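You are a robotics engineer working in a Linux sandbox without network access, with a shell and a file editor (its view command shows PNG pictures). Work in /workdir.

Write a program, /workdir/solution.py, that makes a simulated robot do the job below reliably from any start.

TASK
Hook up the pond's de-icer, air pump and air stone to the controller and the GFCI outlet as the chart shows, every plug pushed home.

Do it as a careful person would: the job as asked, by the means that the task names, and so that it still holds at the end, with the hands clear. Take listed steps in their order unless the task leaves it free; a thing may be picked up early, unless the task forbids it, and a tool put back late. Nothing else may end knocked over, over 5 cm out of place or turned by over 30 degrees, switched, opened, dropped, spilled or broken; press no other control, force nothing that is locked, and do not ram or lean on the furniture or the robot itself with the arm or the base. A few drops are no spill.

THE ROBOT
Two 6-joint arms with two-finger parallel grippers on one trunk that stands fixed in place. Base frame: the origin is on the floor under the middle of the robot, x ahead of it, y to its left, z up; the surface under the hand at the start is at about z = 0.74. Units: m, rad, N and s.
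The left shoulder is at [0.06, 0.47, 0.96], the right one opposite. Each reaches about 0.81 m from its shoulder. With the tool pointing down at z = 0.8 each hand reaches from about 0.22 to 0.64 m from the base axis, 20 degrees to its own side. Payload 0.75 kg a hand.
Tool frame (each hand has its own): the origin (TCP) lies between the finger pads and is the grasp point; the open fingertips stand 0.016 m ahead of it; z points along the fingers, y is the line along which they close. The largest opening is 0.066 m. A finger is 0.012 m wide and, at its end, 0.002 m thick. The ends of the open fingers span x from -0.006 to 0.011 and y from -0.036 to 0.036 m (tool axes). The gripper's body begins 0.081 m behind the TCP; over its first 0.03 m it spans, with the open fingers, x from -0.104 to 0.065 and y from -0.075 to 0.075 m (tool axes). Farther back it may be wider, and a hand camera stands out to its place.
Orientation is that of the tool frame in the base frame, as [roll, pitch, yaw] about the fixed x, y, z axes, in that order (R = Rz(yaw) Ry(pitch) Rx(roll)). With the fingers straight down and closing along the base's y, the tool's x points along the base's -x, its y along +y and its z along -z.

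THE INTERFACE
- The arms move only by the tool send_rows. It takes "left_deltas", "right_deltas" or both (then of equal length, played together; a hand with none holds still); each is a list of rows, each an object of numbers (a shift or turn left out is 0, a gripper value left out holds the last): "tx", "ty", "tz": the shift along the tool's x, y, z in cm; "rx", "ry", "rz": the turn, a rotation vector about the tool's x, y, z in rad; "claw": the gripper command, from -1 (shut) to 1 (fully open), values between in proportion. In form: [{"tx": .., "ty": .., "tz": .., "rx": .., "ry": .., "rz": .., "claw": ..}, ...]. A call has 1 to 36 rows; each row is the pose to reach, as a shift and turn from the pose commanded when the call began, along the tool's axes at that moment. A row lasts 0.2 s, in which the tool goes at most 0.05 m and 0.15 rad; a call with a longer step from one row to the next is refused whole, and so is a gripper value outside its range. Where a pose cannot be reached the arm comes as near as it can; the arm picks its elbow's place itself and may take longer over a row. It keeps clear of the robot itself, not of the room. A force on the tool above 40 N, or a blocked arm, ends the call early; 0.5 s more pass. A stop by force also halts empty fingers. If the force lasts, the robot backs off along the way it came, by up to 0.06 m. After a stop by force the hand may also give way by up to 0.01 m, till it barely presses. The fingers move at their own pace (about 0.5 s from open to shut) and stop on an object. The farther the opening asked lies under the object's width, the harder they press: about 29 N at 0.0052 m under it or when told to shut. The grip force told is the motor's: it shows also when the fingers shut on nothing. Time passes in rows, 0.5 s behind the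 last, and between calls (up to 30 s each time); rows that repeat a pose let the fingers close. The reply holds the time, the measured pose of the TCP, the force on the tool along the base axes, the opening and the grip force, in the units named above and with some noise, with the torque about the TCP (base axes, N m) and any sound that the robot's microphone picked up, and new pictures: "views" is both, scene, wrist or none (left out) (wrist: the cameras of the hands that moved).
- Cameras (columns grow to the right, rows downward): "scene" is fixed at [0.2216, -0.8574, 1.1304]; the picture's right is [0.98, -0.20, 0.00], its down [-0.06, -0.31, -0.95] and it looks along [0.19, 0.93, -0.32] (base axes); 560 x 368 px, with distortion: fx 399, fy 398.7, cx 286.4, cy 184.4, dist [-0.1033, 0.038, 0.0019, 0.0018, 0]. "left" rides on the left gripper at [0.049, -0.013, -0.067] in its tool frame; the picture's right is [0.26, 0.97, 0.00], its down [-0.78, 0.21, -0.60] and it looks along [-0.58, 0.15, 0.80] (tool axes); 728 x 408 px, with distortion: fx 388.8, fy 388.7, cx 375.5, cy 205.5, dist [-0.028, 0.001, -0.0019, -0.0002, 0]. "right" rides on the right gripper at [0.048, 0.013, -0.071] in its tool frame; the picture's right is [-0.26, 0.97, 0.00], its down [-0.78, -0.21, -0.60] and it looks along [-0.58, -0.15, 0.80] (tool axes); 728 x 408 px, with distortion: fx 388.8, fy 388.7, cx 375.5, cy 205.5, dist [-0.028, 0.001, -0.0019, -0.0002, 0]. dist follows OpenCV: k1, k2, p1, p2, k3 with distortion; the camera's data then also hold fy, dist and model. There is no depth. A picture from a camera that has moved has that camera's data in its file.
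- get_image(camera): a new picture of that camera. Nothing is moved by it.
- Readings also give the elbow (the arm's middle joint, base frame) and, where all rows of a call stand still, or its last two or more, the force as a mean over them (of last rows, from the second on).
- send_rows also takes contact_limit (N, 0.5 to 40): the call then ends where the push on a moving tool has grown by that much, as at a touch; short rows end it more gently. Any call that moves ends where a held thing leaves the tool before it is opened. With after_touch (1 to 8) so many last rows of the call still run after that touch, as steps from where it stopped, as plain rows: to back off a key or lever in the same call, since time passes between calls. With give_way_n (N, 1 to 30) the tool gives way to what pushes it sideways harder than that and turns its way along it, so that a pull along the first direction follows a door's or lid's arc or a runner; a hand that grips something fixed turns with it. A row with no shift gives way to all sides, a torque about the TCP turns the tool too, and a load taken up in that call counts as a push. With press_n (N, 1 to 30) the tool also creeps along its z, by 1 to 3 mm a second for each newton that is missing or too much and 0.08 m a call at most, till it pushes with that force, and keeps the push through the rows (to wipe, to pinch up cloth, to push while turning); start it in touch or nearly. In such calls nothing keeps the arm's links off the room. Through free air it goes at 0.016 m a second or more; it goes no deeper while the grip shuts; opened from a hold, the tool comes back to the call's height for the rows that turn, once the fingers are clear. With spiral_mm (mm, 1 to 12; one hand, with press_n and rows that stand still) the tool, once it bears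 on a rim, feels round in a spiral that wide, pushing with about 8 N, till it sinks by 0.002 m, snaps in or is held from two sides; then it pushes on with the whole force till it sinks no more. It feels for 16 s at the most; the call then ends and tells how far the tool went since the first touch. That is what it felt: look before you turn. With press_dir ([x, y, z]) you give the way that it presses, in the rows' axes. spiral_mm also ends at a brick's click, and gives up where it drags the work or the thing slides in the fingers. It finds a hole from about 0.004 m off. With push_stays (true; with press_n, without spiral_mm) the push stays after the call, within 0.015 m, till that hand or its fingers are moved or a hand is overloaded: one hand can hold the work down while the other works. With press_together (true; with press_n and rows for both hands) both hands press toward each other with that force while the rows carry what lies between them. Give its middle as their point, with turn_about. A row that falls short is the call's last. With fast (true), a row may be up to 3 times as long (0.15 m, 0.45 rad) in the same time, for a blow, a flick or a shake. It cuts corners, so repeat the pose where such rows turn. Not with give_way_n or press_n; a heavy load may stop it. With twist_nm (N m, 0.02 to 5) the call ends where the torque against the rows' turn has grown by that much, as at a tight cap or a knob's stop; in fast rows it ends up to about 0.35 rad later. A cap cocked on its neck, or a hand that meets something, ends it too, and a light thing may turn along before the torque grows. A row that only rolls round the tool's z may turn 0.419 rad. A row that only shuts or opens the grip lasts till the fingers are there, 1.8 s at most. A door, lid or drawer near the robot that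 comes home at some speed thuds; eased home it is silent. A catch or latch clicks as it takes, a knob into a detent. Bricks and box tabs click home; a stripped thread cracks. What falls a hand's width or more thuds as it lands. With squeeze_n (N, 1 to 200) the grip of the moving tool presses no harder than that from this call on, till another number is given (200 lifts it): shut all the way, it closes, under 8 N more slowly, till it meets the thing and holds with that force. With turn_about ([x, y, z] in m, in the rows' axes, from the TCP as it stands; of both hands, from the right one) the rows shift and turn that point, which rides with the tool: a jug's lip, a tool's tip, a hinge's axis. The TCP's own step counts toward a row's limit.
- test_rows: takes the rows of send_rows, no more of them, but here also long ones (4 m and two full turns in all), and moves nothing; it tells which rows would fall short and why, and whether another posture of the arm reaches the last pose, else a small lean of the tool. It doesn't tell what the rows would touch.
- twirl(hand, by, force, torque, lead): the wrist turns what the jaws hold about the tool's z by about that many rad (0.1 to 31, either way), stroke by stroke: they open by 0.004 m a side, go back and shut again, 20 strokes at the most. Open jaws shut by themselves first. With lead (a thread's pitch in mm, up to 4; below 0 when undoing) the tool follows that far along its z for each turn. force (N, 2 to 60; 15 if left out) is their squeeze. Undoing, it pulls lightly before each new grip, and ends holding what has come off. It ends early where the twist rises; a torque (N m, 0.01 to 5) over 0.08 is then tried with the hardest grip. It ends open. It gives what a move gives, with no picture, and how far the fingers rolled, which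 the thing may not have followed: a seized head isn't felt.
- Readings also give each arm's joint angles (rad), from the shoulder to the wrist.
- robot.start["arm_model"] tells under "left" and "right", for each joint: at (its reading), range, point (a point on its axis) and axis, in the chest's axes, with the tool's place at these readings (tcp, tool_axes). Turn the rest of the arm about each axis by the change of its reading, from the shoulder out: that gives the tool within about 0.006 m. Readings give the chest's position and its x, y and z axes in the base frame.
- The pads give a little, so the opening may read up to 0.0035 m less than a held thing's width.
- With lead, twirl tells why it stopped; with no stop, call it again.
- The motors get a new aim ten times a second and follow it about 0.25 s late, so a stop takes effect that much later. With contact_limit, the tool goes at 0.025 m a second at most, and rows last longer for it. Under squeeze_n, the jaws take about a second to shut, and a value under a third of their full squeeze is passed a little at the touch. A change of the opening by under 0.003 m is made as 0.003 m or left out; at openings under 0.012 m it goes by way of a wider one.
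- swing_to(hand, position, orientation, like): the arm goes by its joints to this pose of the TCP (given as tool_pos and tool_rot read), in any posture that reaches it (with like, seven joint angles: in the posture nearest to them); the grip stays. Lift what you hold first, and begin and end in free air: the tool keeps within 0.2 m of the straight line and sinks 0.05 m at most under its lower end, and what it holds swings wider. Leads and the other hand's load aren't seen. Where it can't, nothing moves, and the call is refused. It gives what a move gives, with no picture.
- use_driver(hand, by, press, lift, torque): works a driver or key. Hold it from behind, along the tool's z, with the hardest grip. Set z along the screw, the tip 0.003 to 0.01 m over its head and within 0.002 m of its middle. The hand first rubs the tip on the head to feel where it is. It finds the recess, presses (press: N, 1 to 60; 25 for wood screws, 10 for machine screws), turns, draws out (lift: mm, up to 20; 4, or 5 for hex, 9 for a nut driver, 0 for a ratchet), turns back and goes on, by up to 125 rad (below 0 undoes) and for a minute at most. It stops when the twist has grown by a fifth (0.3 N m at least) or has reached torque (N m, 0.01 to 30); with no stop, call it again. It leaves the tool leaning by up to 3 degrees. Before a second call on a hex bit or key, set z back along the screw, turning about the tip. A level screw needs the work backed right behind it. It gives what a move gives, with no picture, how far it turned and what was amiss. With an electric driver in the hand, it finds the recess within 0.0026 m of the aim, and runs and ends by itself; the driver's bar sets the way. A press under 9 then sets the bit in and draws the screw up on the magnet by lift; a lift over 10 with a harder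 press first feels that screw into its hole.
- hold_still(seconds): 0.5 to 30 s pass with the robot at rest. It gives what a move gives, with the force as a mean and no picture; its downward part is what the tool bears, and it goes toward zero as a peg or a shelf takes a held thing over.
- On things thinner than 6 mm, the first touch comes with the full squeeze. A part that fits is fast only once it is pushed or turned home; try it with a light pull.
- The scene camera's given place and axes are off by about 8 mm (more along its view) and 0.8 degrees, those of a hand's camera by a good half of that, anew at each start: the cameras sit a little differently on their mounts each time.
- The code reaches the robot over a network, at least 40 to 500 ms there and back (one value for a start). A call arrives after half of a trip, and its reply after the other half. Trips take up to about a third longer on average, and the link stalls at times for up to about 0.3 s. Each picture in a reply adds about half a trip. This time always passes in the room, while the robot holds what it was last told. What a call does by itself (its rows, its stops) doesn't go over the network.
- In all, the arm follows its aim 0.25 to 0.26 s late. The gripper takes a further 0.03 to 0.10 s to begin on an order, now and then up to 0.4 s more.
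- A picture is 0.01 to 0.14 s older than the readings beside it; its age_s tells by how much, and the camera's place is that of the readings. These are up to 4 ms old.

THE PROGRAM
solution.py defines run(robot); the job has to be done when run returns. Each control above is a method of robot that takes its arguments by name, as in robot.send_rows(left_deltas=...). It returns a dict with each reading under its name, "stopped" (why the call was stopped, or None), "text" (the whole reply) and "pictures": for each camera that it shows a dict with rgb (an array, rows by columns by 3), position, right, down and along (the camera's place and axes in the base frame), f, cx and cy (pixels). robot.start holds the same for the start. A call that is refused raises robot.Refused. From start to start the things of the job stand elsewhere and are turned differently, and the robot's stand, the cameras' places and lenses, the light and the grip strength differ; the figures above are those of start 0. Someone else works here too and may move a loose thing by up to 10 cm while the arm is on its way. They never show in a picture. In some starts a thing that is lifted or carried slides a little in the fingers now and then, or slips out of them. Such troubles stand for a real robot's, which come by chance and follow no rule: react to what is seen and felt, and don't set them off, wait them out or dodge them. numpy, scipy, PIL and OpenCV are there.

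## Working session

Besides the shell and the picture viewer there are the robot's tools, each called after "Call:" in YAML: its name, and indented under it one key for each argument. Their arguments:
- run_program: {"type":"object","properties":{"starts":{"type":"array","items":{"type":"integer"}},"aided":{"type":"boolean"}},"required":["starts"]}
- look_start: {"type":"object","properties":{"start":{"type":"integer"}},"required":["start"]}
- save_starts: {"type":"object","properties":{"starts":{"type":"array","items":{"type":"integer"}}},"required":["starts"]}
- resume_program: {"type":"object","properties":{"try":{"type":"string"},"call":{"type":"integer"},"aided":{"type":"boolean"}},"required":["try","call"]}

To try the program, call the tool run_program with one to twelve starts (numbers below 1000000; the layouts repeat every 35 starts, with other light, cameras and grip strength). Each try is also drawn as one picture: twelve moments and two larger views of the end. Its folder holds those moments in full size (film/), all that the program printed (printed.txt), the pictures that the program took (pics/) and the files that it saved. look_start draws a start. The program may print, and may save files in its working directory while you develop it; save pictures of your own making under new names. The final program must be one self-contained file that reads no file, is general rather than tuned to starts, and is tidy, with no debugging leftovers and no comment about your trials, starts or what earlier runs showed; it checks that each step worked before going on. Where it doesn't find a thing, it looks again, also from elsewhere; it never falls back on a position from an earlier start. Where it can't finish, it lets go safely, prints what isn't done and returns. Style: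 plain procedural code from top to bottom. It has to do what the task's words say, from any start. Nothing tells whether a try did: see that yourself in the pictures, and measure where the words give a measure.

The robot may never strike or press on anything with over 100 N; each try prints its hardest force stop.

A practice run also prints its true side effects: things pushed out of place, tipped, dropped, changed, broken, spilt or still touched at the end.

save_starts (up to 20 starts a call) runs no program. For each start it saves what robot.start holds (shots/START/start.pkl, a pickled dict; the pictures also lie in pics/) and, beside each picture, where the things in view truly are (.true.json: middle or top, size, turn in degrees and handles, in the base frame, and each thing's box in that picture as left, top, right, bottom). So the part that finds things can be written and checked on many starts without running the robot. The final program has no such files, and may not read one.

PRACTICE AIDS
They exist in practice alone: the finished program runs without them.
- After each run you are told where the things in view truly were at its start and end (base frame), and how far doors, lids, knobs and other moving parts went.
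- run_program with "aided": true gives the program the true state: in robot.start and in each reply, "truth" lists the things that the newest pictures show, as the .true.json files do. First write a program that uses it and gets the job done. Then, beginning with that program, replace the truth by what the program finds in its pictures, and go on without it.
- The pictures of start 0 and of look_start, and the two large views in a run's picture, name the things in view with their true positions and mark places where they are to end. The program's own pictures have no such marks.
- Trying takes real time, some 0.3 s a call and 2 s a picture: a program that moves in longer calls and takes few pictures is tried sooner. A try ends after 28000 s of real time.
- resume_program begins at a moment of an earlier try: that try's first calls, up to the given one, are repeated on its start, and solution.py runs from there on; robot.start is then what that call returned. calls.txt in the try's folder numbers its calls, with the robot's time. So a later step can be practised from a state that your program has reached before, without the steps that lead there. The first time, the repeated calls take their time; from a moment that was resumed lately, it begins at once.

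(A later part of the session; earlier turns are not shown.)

```bash
cd /workdir; wc -l dev/p*_*.py dev/logger.py; cat dev/p1_geom.py
```

```text
  436 dev/p1_geom.py
  207 dev/p2_move.py
  224 dev/p3_plugs.py
  190 dev/p4_plan.py
  350 dev/p5_act.py
  138 dev/logger.py
 1545 total
from functools import lru_cache
from itertools import cycle, product

import cv2
import numpy as np
from scipy.ndimage import map_coordinates
from scipy.optimize import least_squares
from scipy.spatial.transform import Rotation

# ------------------------------------------------------------------ the robot

SIDE = {"left": 1.0, "right": -1.0}
UPPER_ARM = np.array([0.0596, 0.0, 0.3])
FOREARM, HAND = 0.3, 0.1997
WIDEST = 0.066
UP = np.array([0.0, 0.0, 1.0])

# The front of the robot's own base, and how far its top lies under the shoulders.
BASE_FRONT, BASE_BELOW = 0.172, 0.12

# For each joint: the range to use (short of a straight elbow or wrist) and its stiffness in N m / rad.
LOWEST = np.array([-3.05, -1.81, 0.40, -1.9, 0.12, -3.05])
HIGHEST = np.array([3.05, 1.22, 3.10, 1.9, 2.19, 3.05])
STIFFNESS = np.array([70.0, 265.0, 220.0, 75.0, 140.0, 10.0])

# ----------------------------------------------------------------- the things

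# Each socket's mark on the common front of the devices: colour, distance to the
# left of POWER, height over the bench and radius. The GFCI's is its earth hole.
MARKS = {
    "de-icer": ("red", 0.305, 0.050, 0.0133),
    "GFCI": ("black", 0.155, 0.0303, 0.0032),
    "HEATER": ("red", 0.055, 0.038, 0.017),
    "POWER": ("black", 0.0, 0.038, 0.017),
    "PUMP": ("yellow", -0.055, 0.038, 0.017),
    "12 V": ("yellow", -0.150, 0.034, 0.0123),
    "AIR": ("blue", -0.200, 0.034, 0.0123),
    "stone": ("blue", -0.315, 0.0258, 0.0123),
}
EARTH_BELOW = 0.0077

# The chart: each lead's inner and outer socket, and the distance between its plugs.
LEADS = [("HEATER", "de-icer", 0.43), ("POWER", "GFCI", 0.37), ("PUMP", "12 V", 0.33), ("AIR", "stone", 0.34)]

# Each kind of plug: colour, the width and height of its body and the length of its nose.
# A plug's frame lies in the middle of the body, with x towards the nose.
PLUGS = {
    "red": ("red", 0.018, 0.018, 0.012),
    "yellow": ("yellow", 0.013, 0.013, 0.010),
    "blue": ("blue", 0.015, 0.015, 0.013),
    "appliance": ("black", 0.022, 0.018, 0.012),
    "mains": ("black", 0.025, 0.024, 0.020),
}
HALF_BODY = 0.015

# The push that a grip on a plug's body carries without slipping, the hardest push that a plug gets,
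# and the pull at which a lead counts as caught.
BODY_FORCE, FULL_FORCE, SNAG_FORCE = 14.0, 32.0, 28.0

# Aims (mm towards the arm's side, and up) that are tried in turn at a socket,
# and the side forces (N, likewise) that rock a plug which sticks.
AIMS = [(0.5, 0.4), (1.2, 0.4), (-0.2, 0.4), (0.6, 1.3), (0.6, -0.7), (2.0, 0.8), (1.2, 2.2), (1.2, -1.8), (-1.0, 0.5)]
SWAYS = [(1.0, 0.0), (3.0, 0.0), (1.0, 3.0), (-1.5, 0.0), (1.0, -3.0)]

COLOURS = ("red", "yellow", "blue", "black")
KINDS = {name: mark[0] for name, mark in MARKS.items()} | {"GFCI": "mains", "POWER": "appliance"}

# The devices and the chart in the row's frame, as boxes with round corners:
# middle (x, y), half sizes (x, y), radius and height.
DEVICES = [
    (0.098, 0.305, 0.0, 0.0, 0.088, 0.075), (0.098, 0.305, 0.0, 0.0, 0.045, 0.11), (0.02, 0.305, 0.02, 0.02, 0.0, 0.07),
    (0.035, 0.155, 0.035, 0.038, 0.0, 0.114), (0.05, 0.0, 0.05, 0.083, 0.0, 0.091), (0.06, -0.175, 0.06, 0.048, 0.0, 0.069),
    (0.056, -0.315, 0.0, 0.0, 0.047, 0.045), (0.02, -0.315, 0.02, 0.018, 0.0, 0.043), (0.24, 0.0, 0.11, 0.3, 0.0, 0.27),
]


# ------------------------------------------------------------------- geometry

def turn(vector):
    return cv2.Rodrigues(np.asarray(vector, float))[0]


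def turn_vector(matrix):
    return Rotation.from_matrix(matrix).as_rotvec()


def frame(position=(0, 0, 0), axes=np.eye(3)):
    pose = np.eye(4)
    pose[:3, :3], pose[:3, 3] = axes, position
    return pose


def inverse(pose):
    return frame(-pose[:3, :3].T @ pose[:3, 3], pose[:3, :3].T)


def apply(pose, points):
    return np.asarray(points, float) @ pose[:3, :3].T + pose[:3, 3]


def level(position, heading):
    """A level frame whose x points along the heading."""
    return frame(position, turn(UP * heading))


def tool_at(arm, q):
    """The tool's pose for six joint angles."""
    s = -arm["side"]
    axes = turn([0, 0, s * q[0]]) @ turn([0, q[1], 0])
    position = arm["shoulder"] + axes @ UPPER_ARM
    axes = axes @ turn([0, q[2], 0])
    position = position + FOREARM * axes[:, 2]
    axes = axes @ turn([0, 0, s * q[3]]) @ turn([0, q[4], 0]) @ turn([0, 0, s * q[5]])
    return frame(position + HAND * axes[:, 2], axes)


def joints_for(arm, pose):
    """The joint angles (elbow up, wrist bent down) that come nearest to a pose."""
    s = -arm["side"]
    wrist = pose[:3, 3] - HAND * pose[:3, 2] - arm["shoulder"]
    a, b = np.linalg.norm(UPPER_ARM), FOREARM
    d = np.clip(np.linalg.norm(wrist), 0.05, a + b - 1e-4)
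    bearing = np.arctan2(wrist[1], wrist[0])
    slope = np.arctan2(np.hypot(wrist[0], wrist[1]), wrist[2])
    upper = slope - np.arccos((a * a + d * d - b * b) / (2 * a * d)) - np.arctan2(UPPER_ARM[0], UPPER_ARM[2])
    fore = slope + np.arccos((b * b + d * d - a * a) / (2 * b * d))
    m = (turn([0, 0, bearing]) @ turn([0, fore, 0])).T @ pose[:3, :3]
    return np.array([s * bearing, upper, fore - upper, s * np.arctan2(m[1, 2], m[0, 2]),
                     np.arccos(np.clip(m[2, 2], -1, 1)), s * np.arctan2(m[2, 1], -m[2, 0])])


def readings(reply, name):
    """One arm's readings from a reply."""
    axes = Rotation.from_euler("xyz", reply[name + "_tool_rot"]).as_matrix()
    return {"read": frame(reply[name + "_tool_pos"], axes),
            "q": np.delete(np.array(reply[name + "_joint angles"], float), 2),
            "width": reply[name + "_grip_width"],
            "force": np.array(reply[name + "_force"], float)}


def true_tool(arm, state, offsets=None):
    """Where the tool really is: its reading, put right by the joints' offsets."""
    offsets = arm["offsets"] if offsets is None else offsets
    return tool_at(arm, state["q"] + offsets) @ inverse(tool_at(arm, state["q"])) @ state["read"]


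def new_arm(start, name):
    state = readings(start, name)
    picture = start["pictures"][name]
    axes = np.column_stack([picture["right"], picture["down"], picture["along"]])
    mount = inverse(state["read"]) @ frame(picture["position"], Rotation.from_matrix(axes).as_matrix())
    shoulder = np.add(start["chest position"], start["arm_model"][name]["point"][1])
    return {"name": name, "side": SIDE[name], "shoulder": shoulder, "offsets": np.zeros(6), "mount": mount,
            "now": state, "aim": state["read"], "astray": True, "halted": False, "trim": np.zeros(6), "snapped": False}


# ------------------------------------------------------------------- pictures

def new_view(arm, picture):
    lens = (picture["f"], picture.get("fy", picture["f"]), picture["cx"], picture["cy"],
            *picture.get("dist", np.zeros(5))[:4])
    return dict(arm["now"], arm=arm, rgb=np.asarray(picture["rgb"]), lens=lens)


def camera_of(view):
    return true_tool(view["arm"], view) @ view["arm"]["mount"]


def pixels(view, camera, points):
    """Columns and rows of points; those behind the camera fall far outside."""
    fx, fy, cx, cy, k1, k2, p1, p2 = view["lens"]
    local = apply(inverse(camera), points)
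    depth = np.maximum(local[..., 2], 1e-3)
    x, y = local[..., 0] / depth, local[..., 1] / depth
    r = np.minimum(x * x + y * y, 2.0)
    bend = 1 + k1 * r + k2 * r * r
    x1, y1 = np.clip(x, -2, 2), np.clip(y, -2, 2)
    return np.stack([fx * (x * bend + 2 * p1 * x1 * y1 + p2 * (r + 2 * x1 * x1)) + cx,
                     fy * (y * bend + 2 * p2 * x1 * y1 + p1 * (r + 2 * y1 * y1)) + cy], -1)


def sample(image, at, outside=0.0):
    return map_coordinates(image, [at[..., 1], at[..., 0]], order=1, cval=outside, output=np.float32)


def in_picture(view, at):
    rows, columns = view["rgb"].shape[:2]
    return (at[..., 0] > 1) & (at[..., 0] < columns - 2) & (at[..., 1] > 1) & (at[..., 1] < rows - 2)


def balanced(view):
    """The picture's colours relative to the bench's wood."""
    image = cv2.GaussianBlur(view["rgb"].astype(np.float32), (0, 0), 0.7) + 4
    return image / view["arm"]["wood"].astype(np.float32)


def likeness(image, colour):
    """How much each pixel has of a colour: about 0 on wood and 1 on the colour itself."""
    r, g, b = image[..., 0], image[..., 1], image[..., 2]
    if colour == "red":
        return (r - np.maximum(g, b)) / r / 0.44
    if colour == "yellow":
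        return (np.minimum(r, g) - b) / np.maximum(g, 0.35) / 0.48
    if colour == "blue":
        return (b - np.maximum(r, 0.62 * g)) / np.maximum(b, 0.35) / 0.62
    dark, grey = -np.log((r + g + b) / 3), np.log(b / r)
    grey = np.minimum(np.minimum(grey, 0.3), 1.5 - 2 * grey)
    return 0.65 * (dark - 0.3) + 2 * grey * np.clip((dark - 0.15) / 0.4, 0, 1)


def strength(image, colour):
    """Like likeness, but linear in the picture's values, so that blur shifts no edge."""
    weights = {"red": (1.0, -0.7, -0.3), "yellow": (0.5, 0.5, -1.0), "blue": (-0.9, 0.0, 0.9), "black": (-1.9, -0.1, 0.9)}
    return image @ np.float32(weights[colour]) / 0.6


def steps_along(image, at, normals, reach):
    """Where an image falls most steeply along each normal: the offset and the fall."""
    offsets = np.arange(-reach - 1.5, reach + 1.51, 0.25)
    profile = sample(image, at[:, None] + offsets[:, None] * normals[:, None])
    fall = profile[:, :-12] - profile[:, 12:]
    offsets = offsets[6:-6]
    best = (fall * (1 - 0.3 * (offsets / reach) ** 2)).argmax(1)
    top = fall[np.arange(len(at)), best]
    weight = np.maximum(fall - 0.6 * top[:, None], 0) * (abs(offsets - offsets[best, None]) < 2.6)
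    return (weight * offsets).sum(1) / (weight.sum(1) + 1e-9), top


# ---------------------------------------------------------------- the fingers

def finger(width, side, height):
    """A finger's corners in the tool frame, at its tip and so far up:
    front inner, rear inner, rear outer and front outer."""
    y = width / 2 - 0.00015
    tip = np.array([[-0.0013, y, 0.016], [0.0085, y, 0.016], [0.0085, y + 0.002, 0.016], [-0.0013, y + 0.002, 0.016]])
    flare = np.array([[-0.362, 0.1, -1], [0.2, 0.1, -1], [0.2, 0.432, -1], [-0.362, 0.432, -1]])
    return tip * [1, side, 1], (tip + height * flare) * [1, side, 1]


def finger_outline(view, mount):
    """Points on the open fingers' outlines, with outward normals in the picture."""
    points, normals = [], []
    for side in (-1, 1):
        tip, top = finger(view["width"], side, 0.03)
        for a, b, count in ((top[0], tip[0], 14), (tip[0], tip[1], 8), (tip[2], (tip[2] + 2 * top[2]) / 3, 12)):
            line = a + np.linspace(0.15, 0.85, count)[:, None] * (b - a)
            run = np.gradient(pixels(view, mount, line), axis=0)
            points.append(line)
            normals.append(side * run[:, ::-1] * [1, -1] / np.linalg.norm(run, axis=1, keepdims=True))
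    return np.vstack(points), np.vstack(normals)


def nudged(mount, change):
    return frame(mount[:3, 3] + change[:3], turn(change[3:]) @ mount[:3, :3])


def find_fingers(arm, views):
    """Fits the camera's seat on the hand to the fingers, which stay dark in all the views."""
    view = views[-1]
    light = np.percentile([v["rgb"].max(axis=2) for v in views], 75, axis=0).astype(np.float32)
    dark = -np.log(cv2.GaussianBlur(light, (0, 0), 0.7) + 10)
    shifts = np.stack(np.meshgrid(*[np.arange(-80.0, 81, 2)] * 2), -1).reshape(-1, 1, 2)
    best, change = -np.inf, None
    for ahead in np.arange(-0.024, 0.025, 0.003):
        guess = np.r_[arm["mount"][:3, 2] * ahead, 0, 0, 0]
        points, normals = finger_outline(view, nudged(arm["mount"], guess))
        at = pixels(view, nudged(arm["mount"], guess), points) + shifts
        score = np.clip(sample(dark, at - 3 * normals, -4) - sample(dark, at + 3 * normals, -4), -0.5, 0.5).mean(1)
        if score.max() > best:
            best, change = score.max(), guess
            change[:3] -= arm["mount"][:3, :2] @ shifts[score.argmax(), 0] * (0.097 - ahead) / view["lens"][0]
    for reach in (10, 6, 3):
        points, normals = finger_outline(view, nudged(arm["mount"], change))
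        at = pixels(view, nudged(arm["mount"], change), points)
        seen = at + steps_along(-light, at, normals, reach)[0][:, None] * normals

        def misfit(x):
            across = ((pixels(view, nudged(arm["mount"], x), points) - seen) * normals).sum(1)
            return np.r_[across, x[:3] * 30, x[3:] * 100]

        change = least_squares(misfit, change, loss="soft_l1", f_scale=0.5, x_scale=1e-3).x
    fits = np.median(abs(misfit(change)[:-6])) < 0.5
    arm["mount"] = nudged(arm["mount"], change)
    arm["edges"] = (view, points, seen, normals)
    inside, outside = (np.median(sample(light, seen + side * 4 * normals)) for side in (-1, 1))
    shade = cv2.morphologyEx(np.uint8(light < 0.4 * inside + 0.6 * outside), cv2.MORPH_OPEN, np.ones((5, 5)))
    _, patches, sizes, _ = cv2.connectedComponentsWithStats(shade)
    arm["shade"] = cv2.dilate(shade * (sizes[patches, cv2.CC_STAT_AREA] > 5000), np.ones((5, 5))) > 0
    return fits


def clear_of_fingers(view):
    """The pixels that the fingers leave free."""
    arm = view["arm"]
    if view["width"] > WIDEST - 0.002:
        return np.float32(~arm["shade"])
    free = np.ones(arm["shade"].shape, np.float32)
    for side in (-1, 1):
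        corners = pixels(view, arm["mount"], np.vstack(finger(view["width"] - 0.0008, side, 0.06)))
        cv2.fillConvexPoly(free, cv2.convexHull(np.int32(corners * 8)), 0, shift=3)
    return free


def find_wood(arm, views):
    """The bench's colour in this arm's camera."""
    spots = np.stack(np.meshgrid(np.arange(0.26, 0.44, 0.01), np.arange(-0.45, 0.45, 0.01), [0.74]), -1).reshape(-1, 3)
    colours = []
    for view in views:
        at = pixels(view, camera_of(view), spots)
        column, row = np.int32(at[sample(clear_of_fingers(view), at) > 0.99]).T
        colours.append(view["rgb"][row, column])
    arm["wood"] = np.median(np.vstack(colours), axis=0) + 4


# ---------------------------------------------- the row of devices, and the arms

def row_frame(x):
    """The row's frame: on the bench under POWER, with x pointing into the sockets."""
    return level(x[:3], x[3])


def mark_at(row, name):
    return apply(row, [0, MARKS[name][1], MARKS[name][2]])


def rings_in(view):
    """Coloured rings with a hole in the middle, as (colour, pixel)."""
    image, found = balanced(view), []
    for colour in ("red", "yellow", "blue"):
        mask = np.uint8(likeness(image, colour) > 0.55)
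        outlines, family = cv2.findContours(mask, cv2.RETR_CCOMP, cv2.CHAIN_APPROX_NONE)
        for hole, links in zip(outlines, family[0] if outlines else []):
            if links[3] < 0 or len(hole) < 8 or cv2.contourArea(outlines[links[3]]) < 120:
                continue
            rim = outlines[links[3]]
            middle, sizes, _ = cv2.fitEllipse(rim)
            area = cv2.contourArea(rim)
            if (abs(area / (np.pi / 4 * sizes[0] * sizes[1]) - 1) < 0.06
                    and 0.025 < cv2.contourArea(hole) / area < 0.4
                    and np.linalg.norm(hole[:, 0].mean(0) - middle) < 0.12 * max(sizes)):
                found.append((colour, hole[:, 0].mean(0)))
    return found


def rough_row(views):
    """The row's place from the rings in the views, with the marks that these are."""
    rings = [(view, colour, at) for view in views for colour, at in rings_in(view)]
    if len(rings) < 4:
        return None, []
    grid = np.stack(np.meshgrid(np.arange(0.40, 0.68, 0.01), np.arange(-0.3, 0.35, 0.01), [0.74],
                                np.arange(-0.3, 0.31, 0.05)), -1).reshape(-1, 4)
    leftward = np.stack([-np.sin(grid[:, 3]), np.cos(grid[:, 3]), 0 * grid[:, 3]], -1)
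    misses = []
    for view, colour, at in rings:
        camera = camera_of(view)
        misses.append({name: np.linalg.norm(pixels(view, camera, grid[:, :3] + leftward * left + UP * high) - at, axis=1)
                       for name, (kind, left, high, _) in MARKS.items() if kind == colour})
    best = sum(np.minimum(np.min(list(miss.values()), axis=0), 90) ** 2 for miss in misses).argmin()
    named = [min(miss, key=lambda name: miss[name][best]) for miss in misses]
    return grid[best], [(view, name, at) for (view, _, at), name, miss in zip(rings, named, misses) if miss[name][best] < 90]


def measure_mark(view, row, name, least=0.6):
    """The pixel of a mark's middle, from its rim near where the row puts it, or None."""
    colour, left, high, radius = MARKS[name]
    camera, free = camera_of(view), clear_of_fingers(view)
    middle = mark_at(row, name)
    sight = middle - camera[:3, 3]
    if not in_picture(view, pixels(view, camera, middle)) or sight @ row[:3, 0] < 0.4 * np.linalg.norm(sight):
        return None
    size = view["lens"][0] * radius / np.linalg.norm(sight)
    if size < 4:
        return None
    image = strength(balanced(view), colour)
    angles = np.linspace(0, 2 * np.pi, 48, endpoint=False)
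    spokes = np.outer(np.cos(angles), row[:3, 1]) + np.outer(np.sin(angles), UP)
    for reach in (np.clip(0.3 * size, 4, 10), 3):
        at = pixels(view, camera, middle + radius * spokes)
        run = np.roll(at, -1, 0) - np.roll(at, 1, 0)
        normals = run[:, ::-1] * [1, -1] / np.linalg.norm(run, axis=1, keepdims=True)
        normals *= np.sign(((at - at.mean(0)) * normals).sum())
        offset, fall = steps_along(image, at, normals, reach)
        seen = at + offset[:, None] * normals
        good = (fall > 0.2) & (sample(free, seen + 3 * normals) > 0.99) & (sample(free, seen - 3 * normals) > 0.99)
        if good.mean() < least:
            return None

        def misfit(x):
            rim = middle + x[0] * row[:3, 1] + x[1] * UP + (radius + x[2]) * spokes[good]
            return np.r_[((pixels(view, camera, rim) - seen[good]) * normals[good]).sum(1), x[2] * 1000]

        fit = least_squares(misfit, np.zeros(3), loss="cauchy", f_scale=0.1 * reach, x_scale=1e-3)
        middle = middle + fit.x[0] * row[:3, 1] + fit.x[1] * UP
    if (abs(fit.fun[:-1]) < 0.6).sum() < least * len(angles) or abs(fit.x[2]) > 0.0005 + 0.04 * radius:
        return None
    return pixels(view, camera, middle)


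def adjust(arms, place, sightings, scale):
    """Fits the row's place, the joints' offsets and the cameras' seats to sightings of marks."""
    def misfit(x):
        row, parts, cameras = row_frame(x), [[(x[2] - 0.74) * 200]], {}
        own = {arm["name"]: x[4 + 12 * i:16 + 12 * i] for i, arm in enumerate(arms)}
        for view, name, at in sightings:
            arm, y = view["arm"], own[view["arm"]["name"]]
            if id(view) not in cameras:
                cameras[id(view)] = true_tool(arm, view, y[:6]) @ nudged(arm["mount"], y[6:])
            parts.append(pixels(view, cameras[id(view)], mark_at(row, name)) - at)
        for arm in arms:
            y, (view, points, seen, normals) = own[arm["name"]], arm["edges"]
            parts.append(((pixels(view, nudged(arm["mount"], y[6:]), points) - seen) * normals).sum(1))
            parts.append(np.r_[y[:6] * [25, 40, 40, 12, 12, 12], y[9:] * 80])
        return np.concatenate(parts)

    start = np.concatenate([place] + [np.r_[arm["offsets"], np.zeros(6)] for arm in arms])
    fit = least_squares(misfit, start, loss="cauchy", f_scale=scale, x_scale=1e-3, max_nfev=25)
    for i, arm in enumerate(arms):
        y = fit.x[4 + 12 * i:16 + 12 * i]
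        arm["offsets"], arm["mount"] = y[:6], nudged(arm["mount"], y[6:])
    return fit.x[:4], np.linalg.norm(fit.fun[1:1 + 2 * len(sightings)].reshape(-1, 2), axis=1)


def calibrate(arms, views):
    """The row's frame, with the arms calibrated on it; None if the views don't tell it."""
    place, sightings = rough_row(views)
    if place is None:
        return None
    for scale in (20, 3):
        place, misses = adjust(arms, place, sightings, scale)
    sightings = [(view, name, measure_mark(view, row_frame(place), name)) for view in views for name in MARKS]
    sightings = [s for s in sightings if s[2] is not None]
    if len(sightings) < 12:
        return None
    place, misses = adjust(arms, place, sightings, 1.0)
    seers = [view["arm"]["name"] for (view, _, _), miss in zip(sightings, misses) if miss < 2]
    return row_frame(place) if min(seers.count(name) for name in SIDE) >= 6 else None
```

```bash
cd /workdir; cat dev/p2_move.py
```

```text
# --------------------------------------------------------------------- moving

def hand_axes(heading, tilt, lean=0.0):
    """The tool pointing down, its camera at the back: tilted towards the heading, leaning about it."""
    return turn(UP * heading) @ turn([lean, 0, 0]) @ turn([0, -tilt, 0]) @ np.diag([-1.0, 1.0, -1.0])


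def comfort(q):
    """How far (rad) a posture stays from the ends of the joints' ranges."""
    return min((q - LOWEST).min(), (HIGHEST - q).min())


def posture(arm, pose):
    """The joint readings at which the tool truly has this pose."""
    return joints_for(arm, pose) - arm["offsets"]


def tool_now(arm):
    return true_tool(arm, arm["now"])


def jacobian(arm, q):
    """How the tool shifts and turns with each joint."""
    pose = tool_at(arm, q)
    moved = [tool_at(arm, q + 1e-5 * step) for step in np.eye(6)]
    return np.array([np.r_[m[:3, 3] - pose[:3, 3], turn_vector(m[:3, :3] @ pose[:3, :3].T)] for m in moved]).T / 1e-5


def between(a, b, t):
    return frame(a[:3, 3] + t * (b[:3, 3] - a[:3, 3]), a[:3, :3] @ turn(t * turn_vector(a[:3, :3].T @ b[:3, :3])))


def apart(a, b):
    return np.linalg.norm(a[:3, 3] - b[:3, 3]), np.linalg.norm(turn_vector(a[:3, :3].T @ b[:3, :3]))


def route(arm, start, goal, pace):
    """Poses from a start to a goal: the TCP goes straight where it can, and the hand
    turns as the joints would, so that the wrist passes no singular posture."""
    length, angle = apart(start, goal)
    if length < 0.03 and angle < 0.1:
        count = int(length / pace) + 1
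        return [between(start, goal, (i + 1) / count) for i in range(count)]
    q0, q1 = joints_for(arm, start), joints_for(arm, goal)
    shares = np.linspace(0, 1, 21)
    swung = [tool_at(arm, q0 + t * (q1 - q0)) for t in shares]
    poses = [frame(start[:3, 3] + t * (goal[:3, 3] - start[:3, 3]), pose[:3, :3]) for t, pose in zip(shares, swung)]
    if min(comfort(joints_for(arm, pose)) for pose in poses) < min(comfort(q0), comfort(q1), 0.0) - 0.05:
        poses = swung
    gone = np.cumsum([0] + [max(np.divide(apart(a, b), (pace, 3 * pace))) + 1e-9 for a, b in zip(poses, poses[1:])])
    places = np.interp(np.linspace(0, gone[-1], int(gone[-1]) + 2)[1:], gone, np.arange(21))
    return [between(poses[min(int(p), 19)], poses[min(int(p), 19) + 1], p - min(int(p), 19)) for p in places]


def command(robot, arm, poses, opening=None, **limits):
    """Sends poses as rows and keeps track of the arm. Tells whether all of them ran."""
    name = arm["name"]
    for begin in range(0, len(poses), 30):
        part, rows = poses[begin:begin + 30], []
        for pose in part:
            step = inverse(arm["aim"]) @ pose
            numbers = np.r_[100 * step[:3, 3], turn_vector(step[:3, :3])]
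            rows.append(dict(zip(("tx", "ty", "tz", "rx", "ry", "rz"), map(float, numbers))))
            if opening is not None:
                rows[-1]["claw"] = float(np.clip(2 * opening / WIDEST - 1, -1, 1))
        reply = robot.send_rows(**{name + "_deltas": rows}, views="none", **limits)
        arm["now"], arm["aim"], arm["halted"] = readings(reply, name), part[-1], bool(reply["stopped"])
        arm["snapped"] |= any(sound in str(reply.get("heard")) for sound in ("snap", "click"))
        if arm["halted"] or any("out of reach" in key for key in reply):
            arm["aim"], arm["astray"] = arm["now"]["read"], True
            return False
    return True


def move(robot, arm, *goals, opening=None, pace=0.04, **limits):
    """Takes the tool through true poses, as nearly as its soft joints follow."""
    poses = [arm["aim"]]
    for goal in goals:
        poses += route(arm, poses[-1], tool_at(arm, posture(arm, goal)), pace)
    return command(robot, arm, poses[1:] + poses[-1:], opening, **limits)


def tow(robot, arm, *goals):
    """Takes a hand that holds a lead through poses. Tells whether the lead came along freely."""
    for goal in goals:
        move(robot, arm, goal, pace=0.02, contact_limit=SNAG_FORCE)
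        if arm["halted"]:
            return False
    return True


def trimmed(arm, pose):
    """The command for a true pose, allowing for what the creeping tool was found to trail by."""
    aim = tool_at(arm, posture(arm, pose))
    return frame(aim[:3, 3] + arm["trim"][:3], turn(arm["trim"][3:]) @ aim[:3, :3])


def creep(robot, arm, goal, way, stations, point=(0, 0, 0), touch=25.0):
    """Steers a point of the tool along a line through a goal, by stations (mm past the goal). It only ever
    goes forward, so that the joints' friction stays the same, and ends where something holds it up."""
    arm["trim"], arm["snapped"] = np.zeros(6), False
    for number, station in enumerate(np.divide(stations, 1000)):
        target = frame(way * station) @ goal
        if not command(robot, arm, route(arm, arm["aim"], trimmed(arm, target), 0.012)):
            return
        error = apply(target, point) - apply(tool_now(arm), point)
        lag = error @ way
        if station - lag > (stations[-1] - 1) / 1000 or (station > 0 and lag > 0.008):
            return
        if arm["snapped"] or -arm["now"]["force"] @ way > touch:
            return
        if station > -0.003 and station - lag > -0.003 and stations[-1] > 0:
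            if lag > 0.0028:
                return
            error -= lag * way
        elif number < 2:
            arm["trim"][3:] += 0.8 * turn_vector(target[:3, :3] @ tool_now(arm)[:3, :3].T)
        arm["trim"][:3] = np.clip(arm["trim"][:3] + (0.6 if number else 0.9) * error, -0.02, 0.02)


def grip(robot, arm, opening):
    """Sets the fingers and returns the opening that they reach."""
    command(robot, arm, [arm["aim"]] * 4, opening)
    return arm["now"]["width"]


def push(robot, arm, pose, seat, force, aside=(0, 0)):
    """Makes the tool, held up near a pose, push along a seat's axis, and lightly aside. The soft waist needs a command
    far to the side for that; the part of the force that takes more than it keeps up comes as a short thrust."""
    q = joints_for(arm, trimmed(arm, pose))
    moves, lever = jacobian(arm, q), apply(seat, (HALF_BODY, 0, 0)) - pose[:3, 3]
    give = moves.T @ np.r_[seat[:3, 0], np.cross(lever, seat[:3, 0])] / STIFFNESS
    sway = moves[:3].T @ seat[:3, 1:3] @ aside / STIFFNESS
    reach = np.linalg.norm(moves[:3] @ give)
    steady = min(force, (0.074 - (moves[:3] @ sway) @ (moves[:3] @ give) / reach) / reach)
    start, held = joints_for(arm, arm["aim"]), q + sway + steady * give
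    orders = list(np.linspace(start, held, int(abs(held - start).max() / 0.02) + 2)[1:])
    if force > steady:
        rise = list(np.linspace(held, q + sway + force * give, int((force - steady) * reach / 0.042) + 2))
        orders += rise + rise[::-1][1:]
    command(robot, arm, [tool_at(arm, order) for order in orders + orders[-1:]])


def look(robot, arm):
    return new_view(arm, robot.get_image(camera=arm["name"])["pictures"][arm["name"]])


def parking(arm):
    return frame((0.30, arm["side"] * 0.50, 1.05), hand_axes(0, -0.1))


def park(robot, arm):
    """Takes the open hand up and out of the other one's way. A swing there makes its commanded pose known."""
    pose = parking(arm)
    if apart(tool_now(arm), pose)[0] > 0.04:
        travel(robot, arm, pose, WIDEST)
    if arm["astray"]:
        reply = robot.swing_to(hand=arm["name"], position=pose[:3, 3].tolist(),
                               orientation=Rotation.from_matrix(pose[:3, :3]).as_euler("xyz").tolist(),
                               like=np.insert(joints_for(arm, pose), 2, 0).tolist())
        arm["now"], arm["aim"], arm["astray"] = readings(reply, arm["name"]), pose, False


def travel(robot, arm, goal, opening):
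    """Takes the empty hand to a pose, keeping it above the devices on the way."""
    here, goals = tool_now(arm), []
    if np.hypot(*(goal - here)[:2, 3]) > 0.03 or apart(here, goal)[1] > 0.4:
        goals = [frame(np.r_[pose[:2, 3], 0.895], pose[:3, :3]) for pose in (here, goal) if pose[2, 3] < 0.875]
    if here[2, 3] < 0.875 and goals:
        move(robot, arm, goals.pop(0))
    return move(robot, arm, *goals, goal, opening=opening)


# ------------------------------------------------------------------ the survey

# Poses of the left hand (x, y, z, and heading, tilt and lean in degrees) that show the
# bench and the sockets; the right hand takes their mirror images.
BENCH_LOOKS = [(0.26, y, 1.02, 0, -15, 0) for y in (0.46, 0.28, 0.11, -0.03)]
ROW_LOOKS = [(0.36, 0.03, 0.88, -10, 30, -10), (0.36, 0.04, 0.86, 35, 18, 0), (0.39, 0.16, 0.84, 0, 20, -12),
             (0.36, 0.30, 0.87, -50, 10, 0), (0.39, 0.30, 0.84, 5, 10, 10), (0.37, 0.20, 0.88, 45, 25, -10)]


def look_from(robot, arm, x, y, z, heading, tilt, lean):
    axes = hand_axes(*np.radians([arm["side"] * heading, tilt, arm["side"] * lean]))
    move(robot, arm, frame((x, arm["side"] * y, z), axes), opening=WIDEST)
    return look(robot, arm)


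def survey(robot, arms):
    """Looks round with both hands and calibrates them; again from other places if need be.
    Returns the row's frame, or None, and the views of the bench."""
    for arm in arms:
        park(robot, arm)
    for shift in ((0, 0, 0), (-0.02, 0.04, 0.02), (0.0, -0.04, 0.04)):
        bench, views, fitted = [], [], []
        for arm in arms:
            own = [look_from(robot, arm, *np.add(pose[:3], shift), *pose[3:]) for pose in BENCH_LOOKS + ROW_LOOKS]
            park(robot, arm)
            fitted.append(find_fingers(arm, own))
            find_wood(arm, own)
            bench, views = bench + own[:len(BENCH_LOOKS)], views + own
        row = calibrate(arms, views) if all(fitted) else None
        if row is not None:
            break
    return row, bench
```

```bash
cd /workdir; cat dev/p3_plugs.py
```

```text
# ---------------------------------------------------------------- seeing plugs

def barrel(*rings):
    """The corners of a round part, from its (x, radius) rings in mm."""
    angles = np.linspace(0, 2 * np.pi, 20, endpoint=False)
    return np.array([(x, r * np.cos(a), r * np.sin(a)) for x, r in rings for a in angles]) / 1000


def block(back, front, width, height, radius):
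    """The corners of a box with round edges, from its sizes in mm."""
    ways = np.array([way for way in product((-1, 0, 1), repeat=3) if any(way)])
    ways = ways / np.linalg.norm(ways, axis=1, keepdims=True)
    cores = product((back + radius, front - radius), (radius - width / 2, width / 2 - radius), (radius - height / 2, height / 2 - radius))
    return np.vstack([core + radius * ways for core in cores]) / 1000


def parts_of(kind):
    """The convex parts that show in a plug's colour, and last its cord, which may bend."""
    tail = [barrel((-15, 4.55), (-25, 3.1)), barrel((-24, 3.5), (-45, 5))]
    if kind == "mains":
        return [block(-14.6, 14.6, 24.3, 23.5, 2.7)] + tail
    if kind == "appliance":
        return [block(-14.3, 14.4, 21.0, 17.1, 2.3), block(13, 26.9, 15.2, 9.7, 0.7)] + tail
    r = PLUGS[kind][1] * 500 - 0.05
    return [barrel((15, r - 0.9), (14.1, r), (-12.9, r), (-15, r - 2.1))] + tail


PARTS = {kind: parts_of(kind) for kind in PLUGS}
WIDE = (-0.015, 0.015, 0.0025)


def first(entry):
    return entry[0]


def outline(view, camera, kind, pose, spacing):
    """Points (in the plug's frame) along a plug's outline in a view, with their outward normals."""
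    hulls, points, normals = [], [], []
    for part in PARTS[kind]:
        at = pixels(view, camera, apply(pose, part))
        order = cv2.convexHull(np.float32(at), returnPoints=False)[:, 0]
        run = np.roll(at[order], -1, 0) - at[order]
        length = np.linalg.norm(run, axis=1) + 1e-9
        hulls.append((part[order], at[order], run, length, run[:, ::-1] * [1, -1] / length[:, None]))
    for hull in hulls[:-1]:
        corners, at, run, length, outward = hull
        gone = np.r_[0, np.cumsum(length)]
        stations = np.arange(1e-6, gone[-1], max(spacing, gone[-1] / 200))
        edge = np.searchsorted(gone, stations) - 1
        share = ((stations - gone[edge]) / length[edge])[:, None]
        spots = (at[edge] + share * run[edge])[:, None]
        bare = np.all([((spots - other[1]) * other[4]).sum(2).max(1) > 1.5 for other in hulls if other is not hull], axis=0)
        points.append((corners[edge] + share * (np.roll(corners, -1, 0) - corners)[edge])[bare])
        normals.append(outward[edge][bare])
    return np.vstack(points), np.vstack(normals)


def colour_map(view, colour):
    """The view's likeness to a colour, from 0 to 1; unknown where a finger could be taken for it."""
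    if colour not in view:
        value = np.clip(likeness(balanced(view), colour), 0, 1)
        if colour == "black":
            value[clear_of_fingers(view) == 0] = np.nan
        view[colour] = np.float32(value)
    return view[colour]


def past_leads(view, colour):
    """The view, with what leads of other colours may hide of this colour taken as unknown."""
    if "past " + colour not in view:
        others = np.max([colour_map(view, other) for other in ("red", "yellow", "blue") if other != colour], axis=0)
        hidden = cv2.dilate(np.uint8(others > 0.6), np.ones((3, 3))) > 0
        view["past " + colour] = np.where(hidden, np.nan, colour_map(view, colour))
    return dict(view, **{colour: view["past " + colour]})


def shifted(pose, change):
    return pose @ frame(change[:3], turn(change[3:]))


def best_match(view, kind, pose, turns=np.zeros((1, 3)), shifts=np.zeros((1, 3)), least=0.6):
    """The turn and shift of a pose at which a plug's outline stands out most, and how much:
    1 at best, and less if not the least share of the outline is in sight."""
    camera, image = camera_of(view), colour_map(view, PLUGS[kind][0])
    gap = max(2.0, 0.0016 * view["lens"][0] / max(np.linalg.norm(pose[:3, 3] - camera[:3, 3]), 0.05))
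    best = (-1.0, np.zeros(6))
    for vector in turns:
        turned = pose @ frame(axes=turn(vector))
        points, normals = outline(view, camera, kind, turned, gap)
        at = pixels(view, camera, apply(turned, points) + (shifts @ pose[:3, :3].T)[:, None])
        step = sample(image, at - gap * normals, np.nan) - sample(image, at + gap * normals, np.nan)
        known = np.maximum(np.isfinite(step).sum(1), least * len(points) + 1)
        score = np.nansum(np.clip(step, -0.2, 0.45), axis=1) / known / 0.45
        if score.max() > best[0]:
            best = (score.max(), np.r_[shifts[score.argmax()], vector])
    return best


def fit_plug(view, kind, prior, spread, change):
    """Fits a plug's outline to the edges in a view, beginning at a change of the prior pose, which is
    known to within the spread. Returns the pose and the share of the outline that was found."""
    colour, camera = PLUGS[kind][0], camera_of(view)
    image = strength(balanced(view), colour)
    for reach in (6, 4, 3, 3):
        points, normals = outline(view, camera, kind, shifted(prior, change), 2.0)
        at = pixels(view, camera, apply(shifted(prior, change), points))
        offset, fall = steps_along(image, at, normals, reach)
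        shown = np.isfinite(sample(colour_map(view, colour), at + 3 * normals, np.nan))
        good = shown & (fall > 0.1)
        slopes = np.array([((pixels(view, camera, apply(shifted(prior, change + step), points)) - at) * normals).sum(1)
                           for step in np.diag(spread) * 0.01]).T * 100
        noise = (1.0 if colour == "black" else 0.4) ** 2 * max(good.sum() / 8, 1)
        step = np.zeros(6)
        for doubt in (reach, reach / 2, reach / 4, reach / 6):
            weight = good / (1 + ((offset - slopes @ step) / doubt) ** 2) / noise
            step = np.linalg.solve(slopes.T * weight @ slopes + np.eye(6), slopes.T @ (weight * offset) - change / spread)
        change = change + step * spread
    found = good & (abs(offset - slopes @ step) < 1.5)
    return shifted(prior, change), found.sum() / max(shown.sum(), 0.5 * len(points) + 1)


def grid(*ranges):
    """All combinations of three (from, to, step) ranges; a plain number stands for itself."""
    return np.array(list(product(*[np.arange(r[0], r[1] + 1e-9, r[2]) if np.ndim(r) else [r] for r in ranges])), float)


def bench_spots(site, height):
    """A 2 mm raster at a height over the bench."""
    rasters = np.meshgrid(np.arange(0.17, 0.72, 0.002), np.arange(-0.64, 0.70, 0.002), site["row"][2, 3] + height)
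    return np.stack(rasters, -1)[:, :, 0]


def plugs_in(view, site, kind):
    """The loose plugs of a kind that a view shows on the bench, as (score, pose)."""
    colour, _, height, _ = PLUGS[kind]
    view, camera = past_leads(view, colour), camera_of(view)
    spots = bench_spots(site, height / 2)
    mass = np.nan_to_num(sample(colour_map(view, colour), pixels(view, camera, spots)))
    mass *= np.linalg.norm(spots - camera[:3, 3], axis=2) < 2.5 * (camera[2, 3] - spots[..., 2])
    peaks = cv2.blur(mass, (5, 5)) - 0.7 * cv2.blur(mass, (31, 31))
    found = []
    for _ in range(25):
        index = np.unravel_index(peaks.argmax(), peaks.shape)
        if peaks[index] < 0.5 or len(found) == 6:
            break
        cv2.circle(peaks, (int(index[1]), int(index[0])), 12, 0, -1)
        if clearance(site, np.linspace(spots[index], camera[:3, 3], 60)).min() < 0.002:
            continue
        pose = level(spots[index], 0)
        pose = shifted(pose, best_match(view, kind, pose, grid(0, 0, (0, 6.2, np.pi / 12)), grid(WIDE, WIDE, 0))[1])
        found.append(max((plug_on_bench(view, kind, pose @ level((0, 0, 0), flip), 0.004) for flip in (0, np.pi)), key=first))
    return [(score, pose) for score, pose in sorted(found, key=first, reverse=True) if clearance(site, pose[None, :3, 3])[0] > 0.003]


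def plug_on_bench(view, kind, pose, doubt):
    """A lying plug's score and pose in a view, from a guess that is good to about the doubt."""
    view = past_leads(view, PLUGS[kind][0])
    change = best_match(view, kind, pose, grid(0, 0, (-0.2, 0.2, 0.1)), grid((-doubt, doubt, 0.002), (-doubt, doubt, 0.002), 0))[1]
    pose = fit_plug(view, kind, pose, np.array([0.02, 0.02, 0.002, 0.001, 0.02, 0.5]), change)[0]
    cord = sample(colour_map(view, PLUGS[kind][0]), pixels(view, camera_of(view), apply(pose, grid((-0.03, -0.018, 0.002), 0, 0))), 0.7)
    return best_match(view, kind, pose)[0] * (0.6 + 0.4 * min(np.nan_to_num(cord, nan=0.7).mean() / 0.8, 1)), pose


def wholly_shown(view, pose):
    """Tells whether a view has all of a lying plug, from its cord to its nose, clear of the fingers."""
    spots = apply(pose, grid((-0.032, 0.032, 0.008), (-0.012, 0.012, 0.012), 0))
    return sample(clear_of_fingers(view), pixels(view, camera_of(view), spots)).min() > 0.99


def plug_in_hand(view, kind, hold):
    """The held plug's pose in the tool's frame, from a view and its pose as last known; None if it doesn't show."""
    tool = true_tool(view["arm"], view)
    prior = tool @ hold
    near = best_match(view, kind, prior, grid(0, (-0.04, 0.04, 0.04), 0), grid((-0.002, 0.002, 0.001), 0, 0))
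    far = best_match(view, kind, prior, grid(0, (-0.6, 0.6, 0.06), 0), grid((-0.014, 0.014, 0.001), 0, (-0.01, 0.006, 0.001)))
    slid = far[0] > near[0] + 0.12
    spread = [0.006, 0.0003, 0.004, 0.001, 0.3, 0.02] if slid else [0.003, 0.0003, 0.001, 0.001, 0.04, 0.02]
    pose, share = fit_plug(view, kind, prior, np.array(spread), (far if slid else near)[1])
    along, _, over = apply(inverse(pose) @ tool, (0.003, 0, 0.016))
    return inverse(tool) @ pose if share > 0.45 and max(near[0], far[0]) > 0.6 and abs(along) < 0.018 and over < 0.003 else None


def gap_at(view, socket, seat):
    """How far the plug in a socket stands out of it in a view; None if no plug shows there.
    The ring round the socket has the plug's colour, so what lies in front of it doesn't count."""
    kind, (colour, _, _, radius) = KINDS[socket], MARKS[socket]
    view = dict(view, **{colour: colour_map(view, colour).copy()})
    ring = pixels(view, camera_of(view), apply(seat, barrel((15, 1000 * radius + 1))))
    cv2.fillConvexPoly(view[colour], cv2.convexHull(np.int32(ring)), np.nan)
    score, change = best_match(view, kind, seat, grid(0, (-0.06, 0, 0.06), (-0.06, 0.06, 0.06)),
                               grid((-PLUGS[kind][3] - 0.002, 0.002, 0.001), (-0.002, 0.002, 0.001), 0), 0.2)
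    pose = fit_plug(view, kind, seat, np.array([0.01, 0.001, 0.0005, 0.001, 0.02, 0.04]), change)[0]
    return -(inverse(seat) @ pose)[0, 3] if score > 0.6 else None


def lead_mask(view, colour, spots):
    """Which spots of a raster show a lead of a colour."""
    seen = sample(colour_map(view, colour), pixels(view, camera_of(view), spots)) > (0.42 if colour == "black" else 0.6)
    return cv2.morphologyEx(np.uint8(seen), cv2.MORPH_OPEN, np.ones((2, 2))) > 0


def leads_in(views, site):
    """For each colour, the spots of the open bench where the views from above show a lead of that colour."""
    spots = bench_spots(site, 0.003)
    x, y, _ = apply(inverse(site["row"]), spots).transpose(2, 0, 1)
    bare = (spots[..., 0] > BASE_FRONT + 0.012) & ((x < -0.012) | (y > 0.42) | (y < -0.39))
    return {colour: bare & np.any([lead_mask(view, colour, spots) & (abs(spots[..., 1] - camera_of(view)[1, 3]) < 0.14)
                                   for view in views], axis=0) for colour in COLOURS}


def lies_under(leads, colour):
    """Tells whether another lead lies across this one, which then shows a gap that the other one fills."""
    closed = cv2.morphologyEx(np.uint8(leads[colour]), cv2.MORPH_CLOSE, cv2.getStructuringElement(cv2.MORPH_ELLIPSE, (17, 17)))
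    return sum(((closed > leads[colour]) & leads[other]).sum() for other in COLOURS if other != colour)


def crowded(view, kind, pose):
    """Tells whether another lead lies across a plug, or where the fingers have to go."""
    colour, width, _, _ = PLUGS[kind]
    rasters = np.meshgrid(np.arange(-0.04, 0.0121, 0.002), np.linspace(-1, 1, 19) * (width / 2 + 0.009), 0.0)
    spots = apply(pose, np.stack(rasters, -1)[:, :, 0])
    return sum(lead_mask(view, other, spots).sum() for other in COLOURS if other != colour)
```

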